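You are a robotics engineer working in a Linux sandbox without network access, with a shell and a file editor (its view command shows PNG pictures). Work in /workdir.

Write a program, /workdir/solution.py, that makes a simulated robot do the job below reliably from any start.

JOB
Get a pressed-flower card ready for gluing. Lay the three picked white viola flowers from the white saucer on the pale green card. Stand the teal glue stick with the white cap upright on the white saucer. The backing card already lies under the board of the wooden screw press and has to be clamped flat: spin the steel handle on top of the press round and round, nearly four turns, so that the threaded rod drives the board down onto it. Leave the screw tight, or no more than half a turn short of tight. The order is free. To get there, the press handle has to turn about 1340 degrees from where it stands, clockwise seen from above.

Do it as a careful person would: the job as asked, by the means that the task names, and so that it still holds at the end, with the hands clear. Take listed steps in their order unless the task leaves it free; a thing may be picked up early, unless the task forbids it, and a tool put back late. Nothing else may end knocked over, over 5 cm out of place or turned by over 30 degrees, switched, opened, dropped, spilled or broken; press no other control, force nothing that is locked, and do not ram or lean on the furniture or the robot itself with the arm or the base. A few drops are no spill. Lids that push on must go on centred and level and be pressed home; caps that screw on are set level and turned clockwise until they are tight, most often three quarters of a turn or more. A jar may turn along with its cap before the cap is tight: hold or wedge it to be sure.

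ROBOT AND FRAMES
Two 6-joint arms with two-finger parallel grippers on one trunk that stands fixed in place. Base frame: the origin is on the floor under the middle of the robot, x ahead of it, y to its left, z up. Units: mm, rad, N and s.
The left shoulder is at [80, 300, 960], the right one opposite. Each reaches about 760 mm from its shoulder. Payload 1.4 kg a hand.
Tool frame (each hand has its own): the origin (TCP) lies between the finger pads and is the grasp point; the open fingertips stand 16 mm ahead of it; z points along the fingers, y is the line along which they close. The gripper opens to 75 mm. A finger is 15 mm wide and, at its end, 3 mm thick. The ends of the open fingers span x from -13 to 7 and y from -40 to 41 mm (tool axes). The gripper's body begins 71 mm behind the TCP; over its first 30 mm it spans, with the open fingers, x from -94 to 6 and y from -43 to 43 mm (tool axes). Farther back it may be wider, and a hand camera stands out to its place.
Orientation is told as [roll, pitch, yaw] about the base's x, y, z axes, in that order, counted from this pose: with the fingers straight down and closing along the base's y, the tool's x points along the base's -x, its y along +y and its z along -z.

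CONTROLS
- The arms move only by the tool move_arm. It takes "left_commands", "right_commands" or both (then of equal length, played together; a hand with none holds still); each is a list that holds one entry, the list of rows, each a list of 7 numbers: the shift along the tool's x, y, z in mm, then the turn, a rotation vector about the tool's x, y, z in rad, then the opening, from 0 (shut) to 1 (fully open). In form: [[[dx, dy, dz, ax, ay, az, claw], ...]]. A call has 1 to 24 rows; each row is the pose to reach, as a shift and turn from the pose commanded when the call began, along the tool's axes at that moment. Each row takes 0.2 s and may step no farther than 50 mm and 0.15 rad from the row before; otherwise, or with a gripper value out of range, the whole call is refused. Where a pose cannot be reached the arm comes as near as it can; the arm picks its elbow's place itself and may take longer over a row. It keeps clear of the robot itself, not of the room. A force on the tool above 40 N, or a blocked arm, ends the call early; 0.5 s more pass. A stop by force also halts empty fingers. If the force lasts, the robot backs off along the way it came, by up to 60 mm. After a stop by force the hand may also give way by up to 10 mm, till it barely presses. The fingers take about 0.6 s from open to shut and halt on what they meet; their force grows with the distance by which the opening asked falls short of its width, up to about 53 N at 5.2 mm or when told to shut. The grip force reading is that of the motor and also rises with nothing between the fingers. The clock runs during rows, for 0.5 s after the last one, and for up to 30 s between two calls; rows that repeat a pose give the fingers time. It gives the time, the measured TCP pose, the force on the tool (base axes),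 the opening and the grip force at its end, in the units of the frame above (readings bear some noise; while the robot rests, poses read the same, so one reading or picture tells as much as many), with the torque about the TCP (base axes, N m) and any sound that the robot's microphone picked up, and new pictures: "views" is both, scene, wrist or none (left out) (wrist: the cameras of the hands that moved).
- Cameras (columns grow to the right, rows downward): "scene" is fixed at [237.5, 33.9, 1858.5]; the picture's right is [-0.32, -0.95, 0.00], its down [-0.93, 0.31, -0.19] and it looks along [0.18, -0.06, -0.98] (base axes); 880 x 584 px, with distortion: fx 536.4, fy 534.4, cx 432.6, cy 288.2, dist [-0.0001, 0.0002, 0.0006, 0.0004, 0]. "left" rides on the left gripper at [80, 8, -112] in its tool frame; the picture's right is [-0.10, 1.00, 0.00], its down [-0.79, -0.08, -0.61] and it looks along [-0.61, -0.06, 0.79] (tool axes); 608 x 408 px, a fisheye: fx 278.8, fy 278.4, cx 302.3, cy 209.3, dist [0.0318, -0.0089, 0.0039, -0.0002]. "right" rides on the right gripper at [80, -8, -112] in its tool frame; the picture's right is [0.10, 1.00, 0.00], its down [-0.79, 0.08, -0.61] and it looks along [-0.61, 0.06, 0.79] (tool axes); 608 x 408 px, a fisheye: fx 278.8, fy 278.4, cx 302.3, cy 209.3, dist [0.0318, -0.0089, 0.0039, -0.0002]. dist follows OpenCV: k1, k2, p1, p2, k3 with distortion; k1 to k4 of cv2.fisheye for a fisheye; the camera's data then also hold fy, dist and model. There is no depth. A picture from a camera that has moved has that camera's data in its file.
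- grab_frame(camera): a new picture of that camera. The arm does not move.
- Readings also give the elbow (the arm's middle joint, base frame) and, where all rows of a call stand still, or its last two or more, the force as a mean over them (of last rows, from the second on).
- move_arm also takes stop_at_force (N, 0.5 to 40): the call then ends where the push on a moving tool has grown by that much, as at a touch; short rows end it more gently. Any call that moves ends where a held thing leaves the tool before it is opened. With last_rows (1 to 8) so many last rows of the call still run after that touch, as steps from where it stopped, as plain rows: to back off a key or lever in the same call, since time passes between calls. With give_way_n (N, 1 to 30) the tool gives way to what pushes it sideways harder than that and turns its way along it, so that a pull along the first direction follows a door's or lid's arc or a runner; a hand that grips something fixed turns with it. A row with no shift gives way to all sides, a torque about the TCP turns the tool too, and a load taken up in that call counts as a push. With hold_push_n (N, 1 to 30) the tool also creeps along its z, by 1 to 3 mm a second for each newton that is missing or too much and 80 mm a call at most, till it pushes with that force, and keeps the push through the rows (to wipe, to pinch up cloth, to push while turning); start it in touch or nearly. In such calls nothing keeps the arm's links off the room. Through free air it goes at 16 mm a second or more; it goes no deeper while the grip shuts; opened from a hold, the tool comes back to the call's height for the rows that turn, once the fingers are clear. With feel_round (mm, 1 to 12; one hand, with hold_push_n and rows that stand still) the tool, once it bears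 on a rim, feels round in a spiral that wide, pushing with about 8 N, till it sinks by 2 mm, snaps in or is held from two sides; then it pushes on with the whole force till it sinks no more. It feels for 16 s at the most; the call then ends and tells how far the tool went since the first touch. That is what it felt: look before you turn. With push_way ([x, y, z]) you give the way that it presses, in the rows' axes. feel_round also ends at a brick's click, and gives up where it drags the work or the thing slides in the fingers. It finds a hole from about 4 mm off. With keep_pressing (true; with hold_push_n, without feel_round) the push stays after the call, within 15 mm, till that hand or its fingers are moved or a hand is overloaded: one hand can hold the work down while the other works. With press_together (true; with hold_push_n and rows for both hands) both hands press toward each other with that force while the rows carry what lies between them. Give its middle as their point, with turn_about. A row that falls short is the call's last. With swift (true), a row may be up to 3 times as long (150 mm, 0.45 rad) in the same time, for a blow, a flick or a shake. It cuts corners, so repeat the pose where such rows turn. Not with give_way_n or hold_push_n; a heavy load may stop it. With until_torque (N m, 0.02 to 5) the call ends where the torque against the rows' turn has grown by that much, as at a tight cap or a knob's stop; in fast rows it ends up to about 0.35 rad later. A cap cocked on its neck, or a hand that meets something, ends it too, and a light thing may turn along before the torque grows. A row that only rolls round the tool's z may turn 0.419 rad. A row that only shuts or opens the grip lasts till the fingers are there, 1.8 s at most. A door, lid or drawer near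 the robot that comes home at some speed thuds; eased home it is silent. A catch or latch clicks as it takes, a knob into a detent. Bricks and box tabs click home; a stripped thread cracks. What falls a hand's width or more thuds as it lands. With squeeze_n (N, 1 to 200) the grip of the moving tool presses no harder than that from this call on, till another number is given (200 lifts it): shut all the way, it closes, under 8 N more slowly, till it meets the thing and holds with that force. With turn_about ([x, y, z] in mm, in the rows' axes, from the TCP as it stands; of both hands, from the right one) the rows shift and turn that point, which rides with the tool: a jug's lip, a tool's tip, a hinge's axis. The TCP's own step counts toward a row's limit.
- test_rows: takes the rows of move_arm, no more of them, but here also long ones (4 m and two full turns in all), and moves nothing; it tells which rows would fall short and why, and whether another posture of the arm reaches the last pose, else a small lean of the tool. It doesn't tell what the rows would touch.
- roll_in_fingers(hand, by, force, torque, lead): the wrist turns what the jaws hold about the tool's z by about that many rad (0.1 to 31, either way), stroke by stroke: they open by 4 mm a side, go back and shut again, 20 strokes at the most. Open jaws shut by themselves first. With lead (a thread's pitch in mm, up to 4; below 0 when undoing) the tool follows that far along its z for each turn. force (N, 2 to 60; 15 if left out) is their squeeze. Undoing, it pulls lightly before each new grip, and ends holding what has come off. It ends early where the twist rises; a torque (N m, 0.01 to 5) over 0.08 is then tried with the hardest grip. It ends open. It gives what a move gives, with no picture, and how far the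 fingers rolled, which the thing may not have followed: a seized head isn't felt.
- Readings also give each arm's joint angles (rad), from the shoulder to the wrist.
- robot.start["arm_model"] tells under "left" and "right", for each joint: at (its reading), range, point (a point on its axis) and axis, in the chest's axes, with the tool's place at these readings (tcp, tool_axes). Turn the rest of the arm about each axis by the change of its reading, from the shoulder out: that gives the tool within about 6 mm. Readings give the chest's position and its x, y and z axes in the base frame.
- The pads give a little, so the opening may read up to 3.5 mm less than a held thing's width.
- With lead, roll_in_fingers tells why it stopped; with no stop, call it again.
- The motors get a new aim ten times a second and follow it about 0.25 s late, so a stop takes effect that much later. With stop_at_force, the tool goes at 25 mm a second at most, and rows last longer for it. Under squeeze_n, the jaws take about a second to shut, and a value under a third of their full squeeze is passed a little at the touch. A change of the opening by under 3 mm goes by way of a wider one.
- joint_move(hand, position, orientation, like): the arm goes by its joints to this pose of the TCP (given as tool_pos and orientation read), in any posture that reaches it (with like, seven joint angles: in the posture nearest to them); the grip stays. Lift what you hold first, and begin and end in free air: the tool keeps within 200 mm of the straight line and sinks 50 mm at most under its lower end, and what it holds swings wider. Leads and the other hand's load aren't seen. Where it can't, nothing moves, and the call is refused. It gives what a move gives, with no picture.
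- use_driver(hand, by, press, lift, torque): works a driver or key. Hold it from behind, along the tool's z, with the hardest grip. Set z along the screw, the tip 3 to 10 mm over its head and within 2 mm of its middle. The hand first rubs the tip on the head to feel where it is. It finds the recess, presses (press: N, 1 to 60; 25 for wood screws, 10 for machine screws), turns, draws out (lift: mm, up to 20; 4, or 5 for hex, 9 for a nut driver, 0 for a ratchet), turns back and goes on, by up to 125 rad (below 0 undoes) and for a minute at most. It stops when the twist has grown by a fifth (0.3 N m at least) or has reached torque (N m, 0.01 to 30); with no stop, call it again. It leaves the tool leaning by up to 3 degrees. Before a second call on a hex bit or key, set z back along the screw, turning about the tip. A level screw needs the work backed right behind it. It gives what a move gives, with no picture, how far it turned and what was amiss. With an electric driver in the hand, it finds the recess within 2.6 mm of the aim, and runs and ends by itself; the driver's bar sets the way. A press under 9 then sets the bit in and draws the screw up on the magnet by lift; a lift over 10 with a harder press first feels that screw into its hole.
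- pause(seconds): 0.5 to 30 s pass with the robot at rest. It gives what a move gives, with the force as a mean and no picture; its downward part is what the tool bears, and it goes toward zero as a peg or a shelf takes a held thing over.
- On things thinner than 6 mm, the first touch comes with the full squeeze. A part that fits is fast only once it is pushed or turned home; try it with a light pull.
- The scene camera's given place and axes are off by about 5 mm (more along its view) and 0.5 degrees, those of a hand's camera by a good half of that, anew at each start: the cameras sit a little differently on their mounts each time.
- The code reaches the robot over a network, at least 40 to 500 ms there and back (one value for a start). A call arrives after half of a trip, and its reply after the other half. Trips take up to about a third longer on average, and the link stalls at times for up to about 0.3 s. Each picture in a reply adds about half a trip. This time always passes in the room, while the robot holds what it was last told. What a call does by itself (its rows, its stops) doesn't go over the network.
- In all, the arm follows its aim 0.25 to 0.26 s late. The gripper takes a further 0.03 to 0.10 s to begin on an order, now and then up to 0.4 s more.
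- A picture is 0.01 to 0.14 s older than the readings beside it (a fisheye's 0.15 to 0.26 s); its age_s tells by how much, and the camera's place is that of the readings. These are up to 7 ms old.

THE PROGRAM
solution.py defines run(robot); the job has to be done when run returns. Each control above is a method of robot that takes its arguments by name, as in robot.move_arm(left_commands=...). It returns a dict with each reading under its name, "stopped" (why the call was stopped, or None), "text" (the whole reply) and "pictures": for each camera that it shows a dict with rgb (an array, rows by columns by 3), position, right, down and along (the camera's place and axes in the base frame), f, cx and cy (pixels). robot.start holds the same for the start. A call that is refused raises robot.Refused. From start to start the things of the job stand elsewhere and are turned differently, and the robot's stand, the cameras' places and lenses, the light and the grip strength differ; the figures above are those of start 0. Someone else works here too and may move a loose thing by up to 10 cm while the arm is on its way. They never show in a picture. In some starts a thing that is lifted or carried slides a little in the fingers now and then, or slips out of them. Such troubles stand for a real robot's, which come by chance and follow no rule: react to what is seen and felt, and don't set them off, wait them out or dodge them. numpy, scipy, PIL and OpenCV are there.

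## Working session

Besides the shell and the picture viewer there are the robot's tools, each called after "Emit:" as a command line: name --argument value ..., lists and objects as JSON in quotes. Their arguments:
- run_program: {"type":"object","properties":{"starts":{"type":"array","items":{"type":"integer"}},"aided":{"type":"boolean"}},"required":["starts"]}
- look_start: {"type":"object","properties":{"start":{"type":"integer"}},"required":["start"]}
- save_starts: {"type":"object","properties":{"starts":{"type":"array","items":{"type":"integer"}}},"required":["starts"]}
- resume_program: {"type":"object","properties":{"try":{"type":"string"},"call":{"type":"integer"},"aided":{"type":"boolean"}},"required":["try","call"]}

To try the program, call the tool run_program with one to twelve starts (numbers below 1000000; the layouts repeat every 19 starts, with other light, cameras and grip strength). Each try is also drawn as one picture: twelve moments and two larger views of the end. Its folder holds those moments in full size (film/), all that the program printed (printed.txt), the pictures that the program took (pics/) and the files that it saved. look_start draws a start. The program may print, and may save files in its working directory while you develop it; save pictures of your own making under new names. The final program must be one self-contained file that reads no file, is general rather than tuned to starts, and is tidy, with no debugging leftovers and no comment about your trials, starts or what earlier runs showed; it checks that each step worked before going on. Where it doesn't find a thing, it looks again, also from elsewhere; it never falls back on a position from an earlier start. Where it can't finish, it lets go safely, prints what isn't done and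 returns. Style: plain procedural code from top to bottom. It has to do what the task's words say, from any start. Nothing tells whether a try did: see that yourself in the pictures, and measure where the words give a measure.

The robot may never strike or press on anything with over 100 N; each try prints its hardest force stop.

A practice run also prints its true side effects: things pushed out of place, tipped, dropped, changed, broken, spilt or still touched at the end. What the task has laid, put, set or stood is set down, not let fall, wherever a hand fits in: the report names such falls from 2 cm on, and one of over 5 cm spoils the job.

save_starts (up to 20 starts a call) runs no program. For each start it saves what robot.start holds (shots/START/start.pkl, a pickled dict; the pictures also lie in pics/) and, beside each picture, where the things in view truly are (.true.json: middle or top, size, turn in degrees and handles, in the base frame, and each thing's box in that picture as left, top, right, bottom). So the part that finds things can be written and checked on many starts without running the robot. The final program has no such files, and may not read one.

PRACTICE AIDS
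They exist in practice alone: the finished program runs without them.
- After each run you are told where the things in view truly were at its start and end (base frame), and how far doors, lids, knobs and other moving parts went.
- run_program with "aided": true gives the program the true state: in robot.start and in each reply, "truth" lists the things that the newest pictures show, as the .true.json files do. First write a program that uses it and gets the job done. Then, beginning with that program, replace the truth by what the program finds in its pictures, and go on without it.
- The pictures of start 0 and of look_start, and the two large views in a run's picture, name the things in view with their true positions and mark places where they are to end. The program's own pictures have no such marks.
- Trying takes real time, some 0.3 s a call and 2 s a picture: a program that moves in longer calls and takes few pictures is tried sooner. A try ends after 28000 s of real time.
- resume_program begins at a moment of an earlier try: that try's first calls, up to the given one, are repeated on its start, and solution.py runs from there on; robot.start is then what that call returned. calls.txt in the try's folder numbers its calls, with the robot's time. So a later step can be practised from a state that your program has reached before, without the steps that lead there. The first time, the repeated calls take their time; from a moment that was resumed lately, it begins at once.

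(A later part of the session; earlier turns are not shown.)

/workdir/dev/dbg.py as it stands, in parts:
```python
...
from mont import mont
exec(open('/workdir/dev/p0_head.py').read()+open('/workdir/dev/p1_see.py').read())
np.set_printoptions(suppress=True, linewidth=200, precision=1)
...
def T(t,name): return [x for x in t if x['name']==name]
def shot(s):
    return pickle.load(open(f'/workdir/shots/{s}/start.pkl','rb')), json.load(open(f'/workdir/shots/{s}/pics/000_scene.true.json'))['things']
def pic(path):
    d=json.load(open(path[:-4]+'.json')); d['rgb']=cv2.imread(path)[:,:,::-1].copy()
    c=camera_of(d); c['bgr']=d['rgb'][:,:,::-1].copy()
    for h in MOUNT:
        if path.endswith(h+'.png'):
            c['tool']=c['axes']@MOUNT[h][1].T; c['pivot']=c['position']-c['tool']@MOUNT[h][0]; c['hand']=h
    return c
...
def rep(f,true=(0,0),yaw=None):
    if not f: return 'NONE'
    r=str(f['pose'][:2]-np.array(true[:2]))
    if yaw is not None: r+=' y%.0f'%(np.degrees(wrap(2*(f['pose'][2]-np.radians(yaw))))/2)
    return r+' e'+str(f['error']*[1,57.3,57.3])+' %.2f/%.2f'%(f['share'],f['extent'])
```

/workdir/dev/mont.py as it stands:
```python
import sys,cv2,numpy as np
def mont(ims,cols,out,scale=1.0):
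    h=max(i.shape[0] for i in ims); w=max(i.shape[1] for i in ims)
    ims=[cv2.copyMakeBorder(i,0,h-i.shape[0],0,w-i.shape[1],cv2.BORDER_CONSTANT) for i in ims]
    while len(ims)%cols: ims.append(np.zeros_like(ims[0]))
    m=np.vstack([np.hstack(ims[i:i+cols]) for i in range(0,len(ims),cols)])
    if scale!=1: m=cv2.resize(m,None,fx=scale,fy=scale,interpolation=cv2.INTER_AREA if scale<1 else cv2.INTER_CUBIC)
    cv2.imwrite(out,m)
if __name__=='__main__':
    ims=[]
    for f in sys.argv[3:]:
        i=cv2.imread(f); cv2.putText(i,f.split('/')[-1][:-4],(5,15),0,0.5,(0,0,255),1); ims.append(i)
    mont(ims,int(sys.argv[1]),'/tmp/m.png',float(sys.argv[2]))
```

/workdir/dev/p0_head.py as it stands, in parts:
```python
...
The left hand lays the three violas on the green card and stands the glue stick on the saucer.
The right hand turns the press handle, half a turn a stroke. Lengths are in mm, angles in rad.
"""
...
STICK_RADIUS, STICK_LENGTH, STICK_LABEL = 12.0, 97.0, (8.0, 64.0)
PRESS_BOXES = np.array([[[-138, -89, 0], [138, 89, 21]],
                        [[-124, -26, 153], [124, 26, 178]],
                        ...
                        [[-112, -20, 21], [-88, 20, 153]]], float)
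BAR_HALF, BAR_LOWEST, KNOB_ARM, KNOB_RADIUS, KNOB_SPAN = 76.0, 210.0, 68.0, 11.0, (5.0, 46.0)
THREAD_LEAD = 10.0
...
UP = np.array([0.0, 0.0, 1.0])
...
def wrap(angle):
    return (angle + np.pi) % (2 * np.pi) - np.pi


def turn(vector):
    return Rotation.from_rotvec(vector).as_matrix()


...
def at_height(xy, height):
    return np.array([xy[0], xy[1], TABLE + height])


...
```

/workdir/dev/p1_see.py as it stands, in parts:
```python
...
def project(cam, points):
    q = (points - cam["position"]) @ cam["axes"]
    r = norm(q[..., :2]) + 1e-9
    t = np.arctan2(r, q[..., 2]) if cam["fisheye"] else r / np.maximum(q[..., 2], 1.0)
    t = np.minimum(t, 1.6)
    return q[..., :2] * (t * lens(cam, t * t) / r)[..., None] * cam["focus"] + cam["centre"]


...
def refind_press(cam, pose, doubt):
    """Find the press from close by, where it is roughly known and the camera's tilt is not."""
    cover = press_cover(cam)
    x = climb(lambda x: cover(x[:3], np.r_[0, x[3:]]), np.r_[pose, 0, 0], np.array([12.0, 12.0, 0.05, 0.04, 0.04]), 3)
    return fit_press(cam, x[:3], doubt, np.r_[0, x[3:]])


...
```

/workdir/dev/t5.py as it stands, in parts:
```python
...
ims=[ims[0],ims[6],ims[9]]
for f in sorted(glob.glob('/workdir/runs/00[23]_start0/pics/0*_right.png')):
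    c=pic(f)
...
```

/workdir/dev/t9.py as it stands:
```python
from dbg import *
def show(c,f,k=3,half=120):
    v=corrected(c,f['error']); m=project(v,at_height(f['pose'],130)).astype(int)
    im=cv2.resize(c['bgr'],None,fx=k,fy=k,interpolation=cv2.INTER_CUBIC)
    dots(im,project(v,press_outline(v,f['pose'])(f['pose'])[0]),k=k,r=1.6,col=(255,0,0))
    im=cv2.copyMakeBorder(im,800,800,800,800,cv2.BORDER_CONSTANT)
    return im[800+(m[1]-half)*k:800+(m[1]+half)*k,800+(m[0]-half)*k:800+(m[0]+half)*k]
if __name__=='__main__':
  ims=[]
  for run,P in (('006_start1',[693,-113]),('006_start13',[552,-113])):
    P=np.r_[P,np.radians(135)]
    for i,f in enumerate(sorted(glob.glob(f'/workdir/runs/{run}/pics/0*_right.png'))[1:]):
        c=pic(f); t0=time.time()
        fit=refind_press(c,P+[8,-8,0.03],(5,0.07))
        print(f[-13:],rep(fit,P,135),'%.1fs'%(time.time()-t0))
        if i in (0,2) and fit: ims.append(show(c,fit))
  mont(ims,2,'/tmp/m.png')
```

```bash
cd /workdir/dev; python3 - <<'EOF'
s=open('p0_head.py').read()
a=s.index('PRESS_BOXES'); b=s.index('BAR_HALF')
s=s[:a]+'''PRESS_BOXES = np.array([[[-139, -89, 0], [139, 89, 20]],
                        [[-124, -26, 150], [124, 26, 178]],
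                        [[93, -24, 20], [114, 24, 150]],
                        [[-114, -24, 20], [-93, 24, 150]]], float)
'''+s[b:]
open('p0_head.py','w').write(s)
EOF
cat > t11.py <<'EOF'
from t9 import *
ims=[]
def unyaw(c,fit,yaw):
    e=wrap(2*(fit['pose'][2]-yaw))/2
    return c['pivot'][:2]+(turn(-e*UP)@(at_height(fit['pose'],0)-c['pivot']))[:2]
for f in sorted(glob.glob(f'/workdir/runs/00[23]_start0/pics/0*_right.png')):
    c=pic(f); P=np.array([622,-113,np.radians(135)])
    fit=refind_press(c,P,(5,0.07)); print(f[-25:],c['pivot'],rep(fit,P,135),fit and unyaw(c,fit,P[2])-P[:2])
for s in range(39):
    _,t=shot(s); P=np.r_[T(t,'press handle')[0]['pivot'][:2],np.radians(135)]
    c=pic(f'/workdir/shots/{s}/pics/000_right.png')
    fit=refind_press(c,P,(5,0.07)); print(s,rep(fit,P,135),fit and unyaw(c,fit,P[2])-P[:2])
    if fit and len(ims)<4: ims.append(show(c,fit))
if ims: mont(ims,2,'/tmp/m.png',0.6)
EOF
python3 t11.py
```

```text
start0/pics/000_right.png [ 397.3 -299.3  884.1] [-10.7   8.8] y2 e[ 0.5 -2.3 -1.4] 0.95/0.48 [-5.2  2.6]
start0/pics/037_right.png [ 442.5 -252.6 1096.9] [-5.3 14.4] y3 e[ 1.8  0.3 -1.3] 0.99/0.74 [2.8 4.6]
start0/pics/038_right.png [ 519.3 -152.2 1100.1] [1.2 6.1] y3 e[ 5.7  0.5 -1.2] 0.93/0.37 [3.1 1.4]
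start0/pics/039_right.png [ 501.9 -151.2 1008.5] [-0.7  5.3] y3 e[ 7.5  0.6 -0.7] 0.95/0.54 [ 1.2 -0.1]
start0/pics/000_right.png [ 397.3 -299.3  884.1] [-10.7   8.8] y2 e[ 0.5 -2.3 -1.4] 0.95/0.48 [-5.2  2.6]
start0/pics/033_right.png [ 494.1 -117.6 1006.3] [1.2 7.2] y3 e[ 7.9  0.8 -0.7] 0.95/0.47 [1.7 0.4]
start0/pics/035_right.png [ 555.6  -97.9 1010.9] [0.4 2.3] y2 e[ 7.4  0.5 -0.4] 0.95/0.38 [-0.2 -0.4]
start0/pics/036_right.png [ 563.1  -84.5 1011.9] [1.  1.4] y2 e[ 6.6  0.5 -0.6] 0.95/0.36 [-0.2 -1.2]
start0/pics/038_right.png [ 572.6  -75.5 1011.7] [1.6 1.3] y2 e[ 6.7  0.4 -0.5] 0.92/0.35 [ 0.1 -0.7]
start0/pics/039_right.png [ 585.8  -67.5 1011.6] [ 0.4 -8.3] y6 e[ 1.2 -0.9 -1.6] 0.97/0.33 [ -5.6 -11.8]
start0/pics/040_right.png [ 599.8  -61.7 1011.9] [ 3.3 -1.7] y2 e[ 5.9  0.1 -0.3] 0.97/0.37 [ 1.1 -2.7]
start0/pics/041_right.png [ 613.3  -60.3 1012.6] [  0.7 -10.9] y5 e[ 1.5 -1.  -0.9] 0.66/0.27 [ -5.2 -11.5]
start0/pics/043_right.png [ 627.3  -62.  1012.2] [  0.2 -11.9] y5 e[ 1.1 -1.1 -0.8] 0.65/0.25 [ -5.3 -11.2]
start0/pics/044_right.png [ 639.1  -66.2 1012.3] NONE None
start0/pics/045_right.png [ 498.4  -75.6 1027.7] [1.4 2.8] y2 e[ 7.1  0.5 -0.6] 0.91/0.41 [ 0.1 -1.8]
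0 [-10.7   8.8] y2 e[ 0.5 -2.3 -1.4] 0.95/0.48 [-5.2  2.6]
1 [-0.2  9.9] y2 e[-0.2 -0.1 -2.8] 0.94/0.49 [5.2 1.5]
2 [ 10.  -16.2] y-4 e[-0.   1.3  2.5] 0.98/0.47 [-4.2  1. ]
3 [ 3.4 -5.5] y-2 e[-3.  -0.2  2. ] 0.96/0.38 [-4.2  3.6]
4 [2.4 0.8] y0 e[ 7.1 -1.4  0.1] 0.90/0.50 [2.5 0.7]
5 [ 3.  -7.3] y-2 e[-2.  -1.   1.2] 0.98/0.46 [-3.3  0.5]
6 [ 5.2 -3.9] y-1 e[ 0.6 -1.  -0.7] 0.95/0.56 [1.7 0.5]
7 [  9.2 -22.6] y-4 e[-0.8  2.3  3. ] 0.97/0.23 [-2.2 -3.2]
8 [-13.1  10.2] y4 e[ 5.9 -0.8  1.7] 0.89/0.47 [-3.  -1.6]
9 [-7.6  5.1] y1 e[-6.6  2.4  2.2] 0.99/0.57 [-3.7  0.7]
10 [ 6.1 -8.8] y-2 e[-1.8 -0.7 -3.9] 0.96/0.42 [ 1.9 -1.1]
11 [10.1 -6.6] y-2 e[-2.4  0.9 -2.8] 0.96/0.50 [3.5 1.6]
12 [-8.   9.3] y3 e[-0.8  3.   0.8] 0.96/0.55 [ 1.3 -1.3]
13 [ 7.5 -7.2] y-1 e[4.6 1.5 0.9] 0.95/0.56 [ 3.2 -3.5]
14 [ 13.1 -14.2] y-3 e[ 6.  -0.8 -0.8] 0.95/0.56 [-0.5 -1.6]
15 [-7.6 10.4] y3 e[ 1.  -1.   0.7] 0.94/0.49 [ 2.6 -1.3]
16 [-4.7  4.5] y1 e[-8.1 -1.8  1.8] 0.96/0.49 [-2.6  2.2]
17 [1.5 3.3] y1 e[-0.1  0.7  2.3] 0.98/0.49 [ 4.9 -0.8]
18 [  8.3 -11.9] y-3 e[-0.9 -2.4 -5.7] 0.90/0.52 [-0.  -0.7]
19 [-6.  6.] y2 e[ 3.6 -2.3 -1.2] 0.91/0.47 [-0. -1.]
20 [-3.3 10.7] y2 e[ 3.5  0.2 -2.6] 0.94/0.49 [3.2 0.7]
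21 [ 18.6 -18.8] y-4 e[-1.6  1.   2.7] 0.99/0.52 [3.2 0.7]
22 [  8.1 -11.1] y-3 e[ 0.4 -0.6  2. ] 0.98/0.43 [-0.9  0.2]
23 [ 4.1 -0.3] y0 e[-0.  -1.1 -0.7] 0.95/0.55 [ 4.8 -1.1]
24 [ 15.2 -14.3] y-3 e[-0.1 -0.7  1.4] 0.95/0.46 [ 7.2 -3.4]
25 [ 1.2 -8.4] y-1 e[ 2.8 -0.8 -0.3] 0.96/0.53 [-2.1 -4.2]
26 [ 19.2 -20.7] y-4 e[-0.4  2.7  2.7] 0.98/0.35 [6.  1.8]
27 [-11.2  14.1] y4 e[-1.2  0.4  1. ] 0.97/0.57 [0.9 0.2]
28 [-6.9  2.8] y1 e[0.7 1.7 2.8] 0.97/0.57 [-2.5 -2.2]
29 [ 2.7 -9.4] y-2 e[ 2.6 -1.1 -3.4] 0.86/0.34 [-1.6 -1.7]
30 [ 7.7 -6.6] y-1 e[-4.4  1.  -2.3] 0.99/0.55 [2.1 0.2]
31 [-9.3 11.7] y3 e[-2.3  3.3  0.1] 0.97/0.58 [-0.3  1.7]
32 [-1.4 -4.3] y-1 e[0.5 1.6 0.5] 0.96/0.58 [-3.1 -2.9]
33 [13.4 -7.5] y-3 e[-1.8 -0.3 -1. ] 0.92/0.53 [1.7 3.2]
34 [-12.1  12.4] y4 e[ 3.3 -1.5  1.2] 0.89/0.49 [ 0.7 -2. ]
35 [-2.1  0.6] y-0 e[ 2.2 -2.   1.8] 0.94/0.51 [-2.8  1.4]
36 [-3.5  7.2] y1 e[-0.6 -0.2  2.5] 0.98/0.48 [0.3 2.9]
37 [  6.6 -10.2] y-3 e[-0.5 -2.3 -6. ] 0.96/0.43 [-1.5  0.6]
38 [-7.3 10.2] y2 e[ 0.4 -2.  -1.7] 0.97/0.43 [0.1 1.9]
```

```bash
cd /workdir/dev; python3 mont.py 3 0.85 ../shots/0/pics/000_left.png ../shots/1/pics/000_left.png ../shots/13/pics/000_left.png $(ls ../runs/003_start0/pics/0*_left.png | sed -n '2,7p')
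```

```text
(no output)
```

View /tmp/m.png

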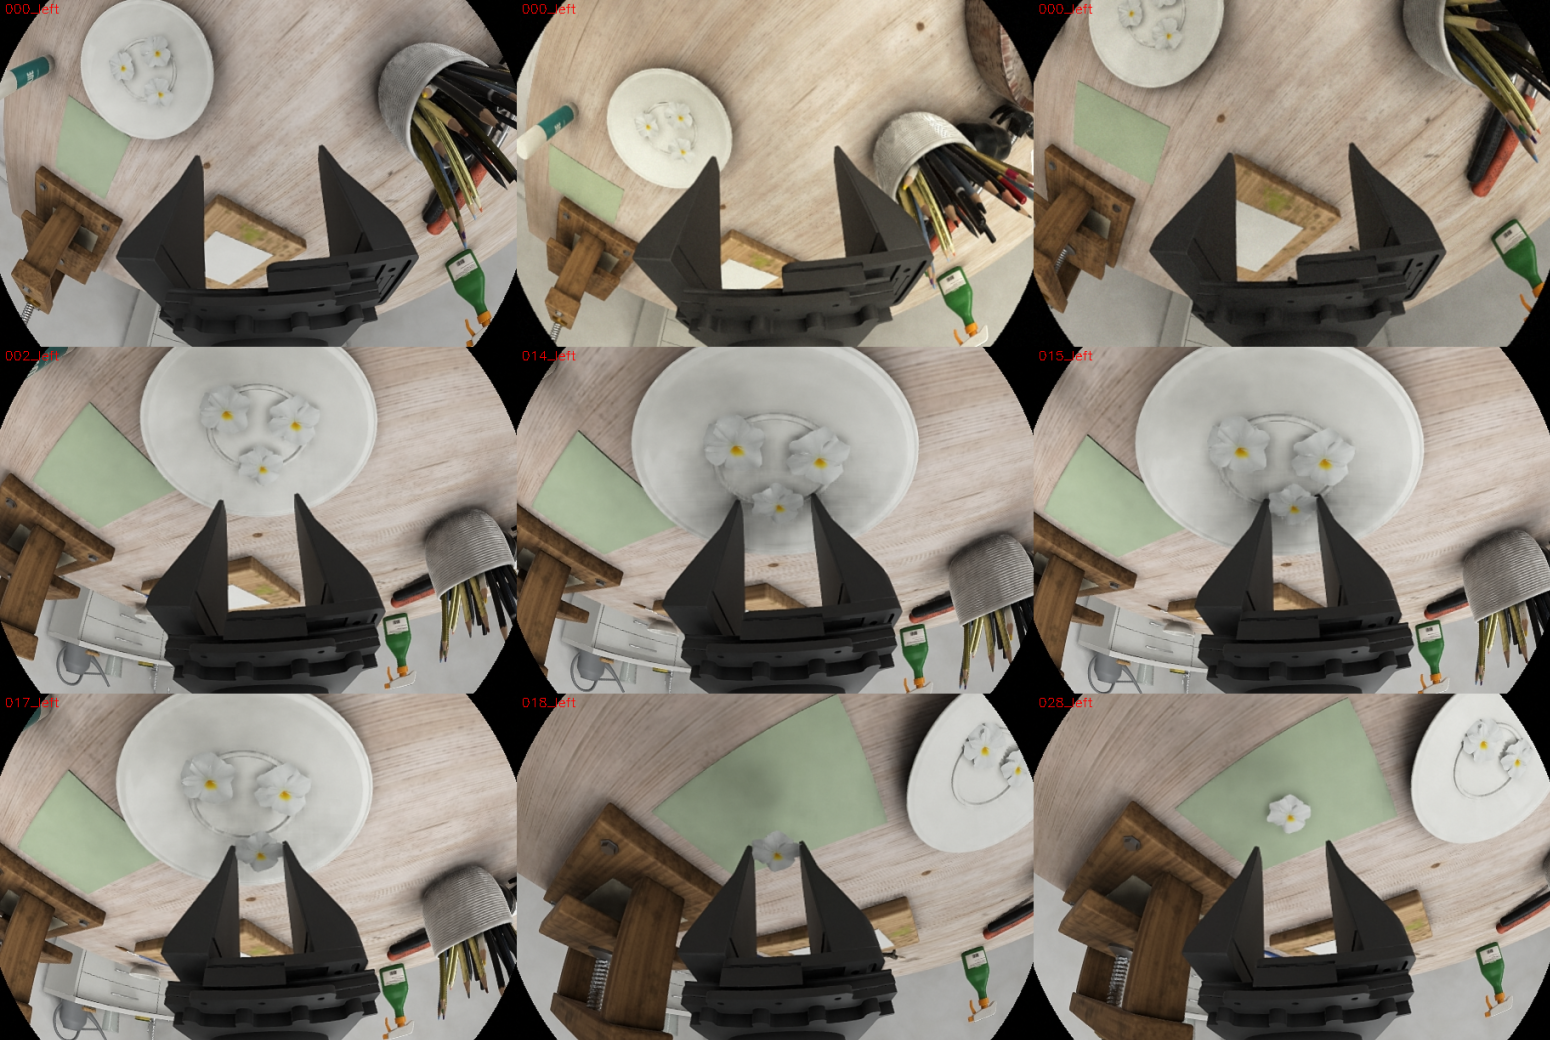

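```bash
cd /workdir/dev; cat > t12.py <<'EOF'
from dbg import *
def tip_px(c,guess):
    u,v=np.round(guess).astype(int)
    n,lab=cv2.connectedComponents(cv2.morphologyEx(c['black'].astype(np.uint8),cv2.MORPH_OPEN,np.ones((2,2))))
    k=np.argmax(np.bincount(lab[300:400,200:400].ravel())[1:])+1
    w=(lab==k)[v-20:v+25,u-20:u+20]; r,cc=np.nonzero(w)
    top=r<=r.min()+2
    return np.array([u-20+cc[top].mean(),v-20+r.min()])
out=[];ims=[]
for s in range(39):
    c=pic(f'/workdir/shots/{s}/pics/000_left.png')
    loc=np.array([[3.3,-39.5,16],[3.3,39.5,16]]); W=c['pivot']+loc@c['tool'].T
    g=project(c,W); px=np.array([tip_px(c,x) for x in g])
    r=least_squares(lambda d:np.r_[(project(c,W+c['tool']@d)-px).ravel(),d/4],np.zeros(3))
    out.append(r.x); print(s,px.ravel(),r.x,r.fun[:4])
print(np.mean(out,0),np.std(out,0))
for s in (0,1,7,10):
    for h in('left','right'):
        c=pic(f'/workdir/shots/{s}/pics/000_{h}.png'); _,t=shot(s); p=project(c,np.array(T(t,'glue stick')[0]['centre'])).astype(int)
        im=cv2.copyMakeBorder(c['bgr'],100,100,100,100,0); te=cv2.copyMakeBorder(np.clip(c['teal']*300+60,0,255).astype(np.uint8),100,100,100,100,0)
        a=im[p[1]+40:p[1]+160,p[0]+40:p[0]+160]; b=cv2.cvtColor(te[p[1]+40:p[1]+160,p[0]+40:p[0]+160],cv2.COLOR_GRAY2BGR)
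        if a.shape[:2]==(120,120): ims+= [cv2.resize(a,None,fx=2.5,fy=2.5),cv2.resize(b,None,fx=2.5,fy=2.5)]
mont(ims,4,'/tmp/m.png')
EOF
python3 t12.py
```

```text
0 [232.7 184.  379.2 172. ] [ 0.9  2.  -2. ] [ 0.1  0.  -0.2 -0. ]
1 [231.8 186.  378.1 174. ] [-0.   1.3 -2.4] [ 0.1 -0.  -0.2 -0. ]
2 [233.8 184.  376.2 171. ] [-0.8  1.4  1.4] [-0.2 -0.6  0.1  0.6]
3 [228.2 181.  376.2 169. ] [ 3.2  0.1 -2.3] [ 0.3  0.2 -0.2 -0.2]
4 [233.8 182.  381.5 169. ] [ 2.5  3.1 -2.2] [ 0.1 -0.4 -0.2  0.4]
5 [224.2 181.  370.3 169. ] [ 2.6 -2.7 -1. ] [ 0.2  0.3 -0.1 -0.2]
6 [231.8 176.  379.7 164. ] [ 5.1  2.3 -0.7] [ 0.2  0.2 -0.2 -0.1]
7 [233.2 184.  377.7 172. ] [-0.   1.6 -0.4] [-0.  -0.  -0.1  0. ]
8 [226.1 188.  372.2 175. ] [-0.4 -1.9 -2.9] [ 0.1 -0.4 -0.1  0.4]
9 [233.8 184.  377.6 172. ] [-0.4  1.8  0.2] [-0.1 -0.1 -0.   0.1]
10 [226.8 183.  370.3 171. ] [ 0.4 -2.2  0.6] [ 0.   0.1  0.1 -0.1]
11 [231.3 188.  373.9 176. ] [-2.6 -0.2 -0.1] [-0.1 -0.1  0.1  0.1]
12 [231.1 184.  371.4 172. ] [-1.8 -0.9  3. ] [-0.3 -0.1  0.3  0.1]
13 [231.2 181.  375.3 170. ] [1.  0.5 0.7] [ 0.   0.5 -0.  -0.5]
14 [232.6 186.  379.3 173. ] [ 0.4  2.  -2.6] [ 0.1 -0.5 -0.2  0.5]
15 [230.3 184.  377.7 172. ] [ 1.5  1.  -2.7] [ 0.2  0.1 -0.2 -0.1]
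16 [236.5 180.  379.1 169. ] [0.5 3.1 2.3] [-0.1  0.4  0.  -0.3]
17 [234.1 180.  385.  167. ] [ 4.8  4.3 -4.1] [ 0.3 -0.3 -0.4  0.4]
18 [230.  184.  383.7 171. ] [ 4.5  2.7 -7.4] [ 0.5 -0.2 -0.5  0.2]
19 [226.3 188.  371.7 176. ] [-0.9 -2.1 -2.5] [ 0.1  0.  -0.1 -0.1]
20 [233.2 184.  380.2 171. ] [ 1.4  2.5 -2.2] [ 0.1 -0.5 -0.2  0.5]
21 [223.8 178.  374.2 165. ] [ 6.1 -1.3 -3.3] [ 0.4 -0.  -0.3  0.1]
22 [220.7 181.  367.3 168. ] [ 3.4 -4.4 -1.4] [ 0.2 -0.1 -0.1  0.2]
23 [228.5 187.  372.3 176. ] [-1.6 -1.3 -0.9] [ 0.1  0.5 -0.  -0.5]
24 [233.  185.  374.5 173. ] [-1.8  0.5  1.7] [-0.2 -0.1  0.2  0.1]
25 [231.3 174.  381.2 162. ] [ 6.9  2.7 -1.8] [ 0.3  0.3 -0.4 -0.2]
26 [228.5 183.  375.1 170. ] [ 1.9 -0.2 -1.7] [ 0.1 -0.4 -0.1  0.4]
27 [225.  189.  373.1 177. ] [-0.1 -1.9 -4.8] [ 0.3  0.1 -0.2 -0.2]
28 [232.5 182.  375.1 171. ] [-0.2  0.7  1.7] [-0.1  0.5  0.1 -0.4]
29 [231.5 181.  378.3 168. ] [ 2.7  1.6 -1.3] [ 0.1 -0.4 -0.2  0.4]
30 [230.2 185.  376.1 173. ] [ 0.3  0.4 -1.8] [ 0.1  0.  -0.1 -0.1]
31 [228.9 185.  372.4 174. ] [-1.  -1.1 -0. ] [ 0.   0.5  0.  -0.5]
32 [231.3 187.  372.1 175. ] [-3.  -0.8  1.6] [-0.2 -0.2  0.2  0.1]
33 [224.4 183.  374.5 171. ] [ 3.4 -1.3 -4.6] [ 0.4  0.3 -0.3 -0.3]
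34 [225.5 181.  373.1 168. ] [ 3.4 -1.5 -2. ] [ 0.2 -0.2 -0.2  0.3]
35 [226.7 182.  380.5 170. ] [ 5.3  1.1 -7. ] [ 0.6  0.4 -0.6 -0.4]
36 [230.  182.  371.7 170. ] [-0.2 -0.9  2.4] [-0.1 -0.   0.2  0. ]
37 [229.  182.  372.5 170. ] [ 0.7 -0.9  0.9] [-0.   0.1  0.  -0. ]
38 [233.5 184.  376.6 172. ] [-0.7  1.4  0.7] [-0.1 -0.1  0.   0.1]
[ 1.2  0.3 -1.3] [2.4 1.9 2.4]
```

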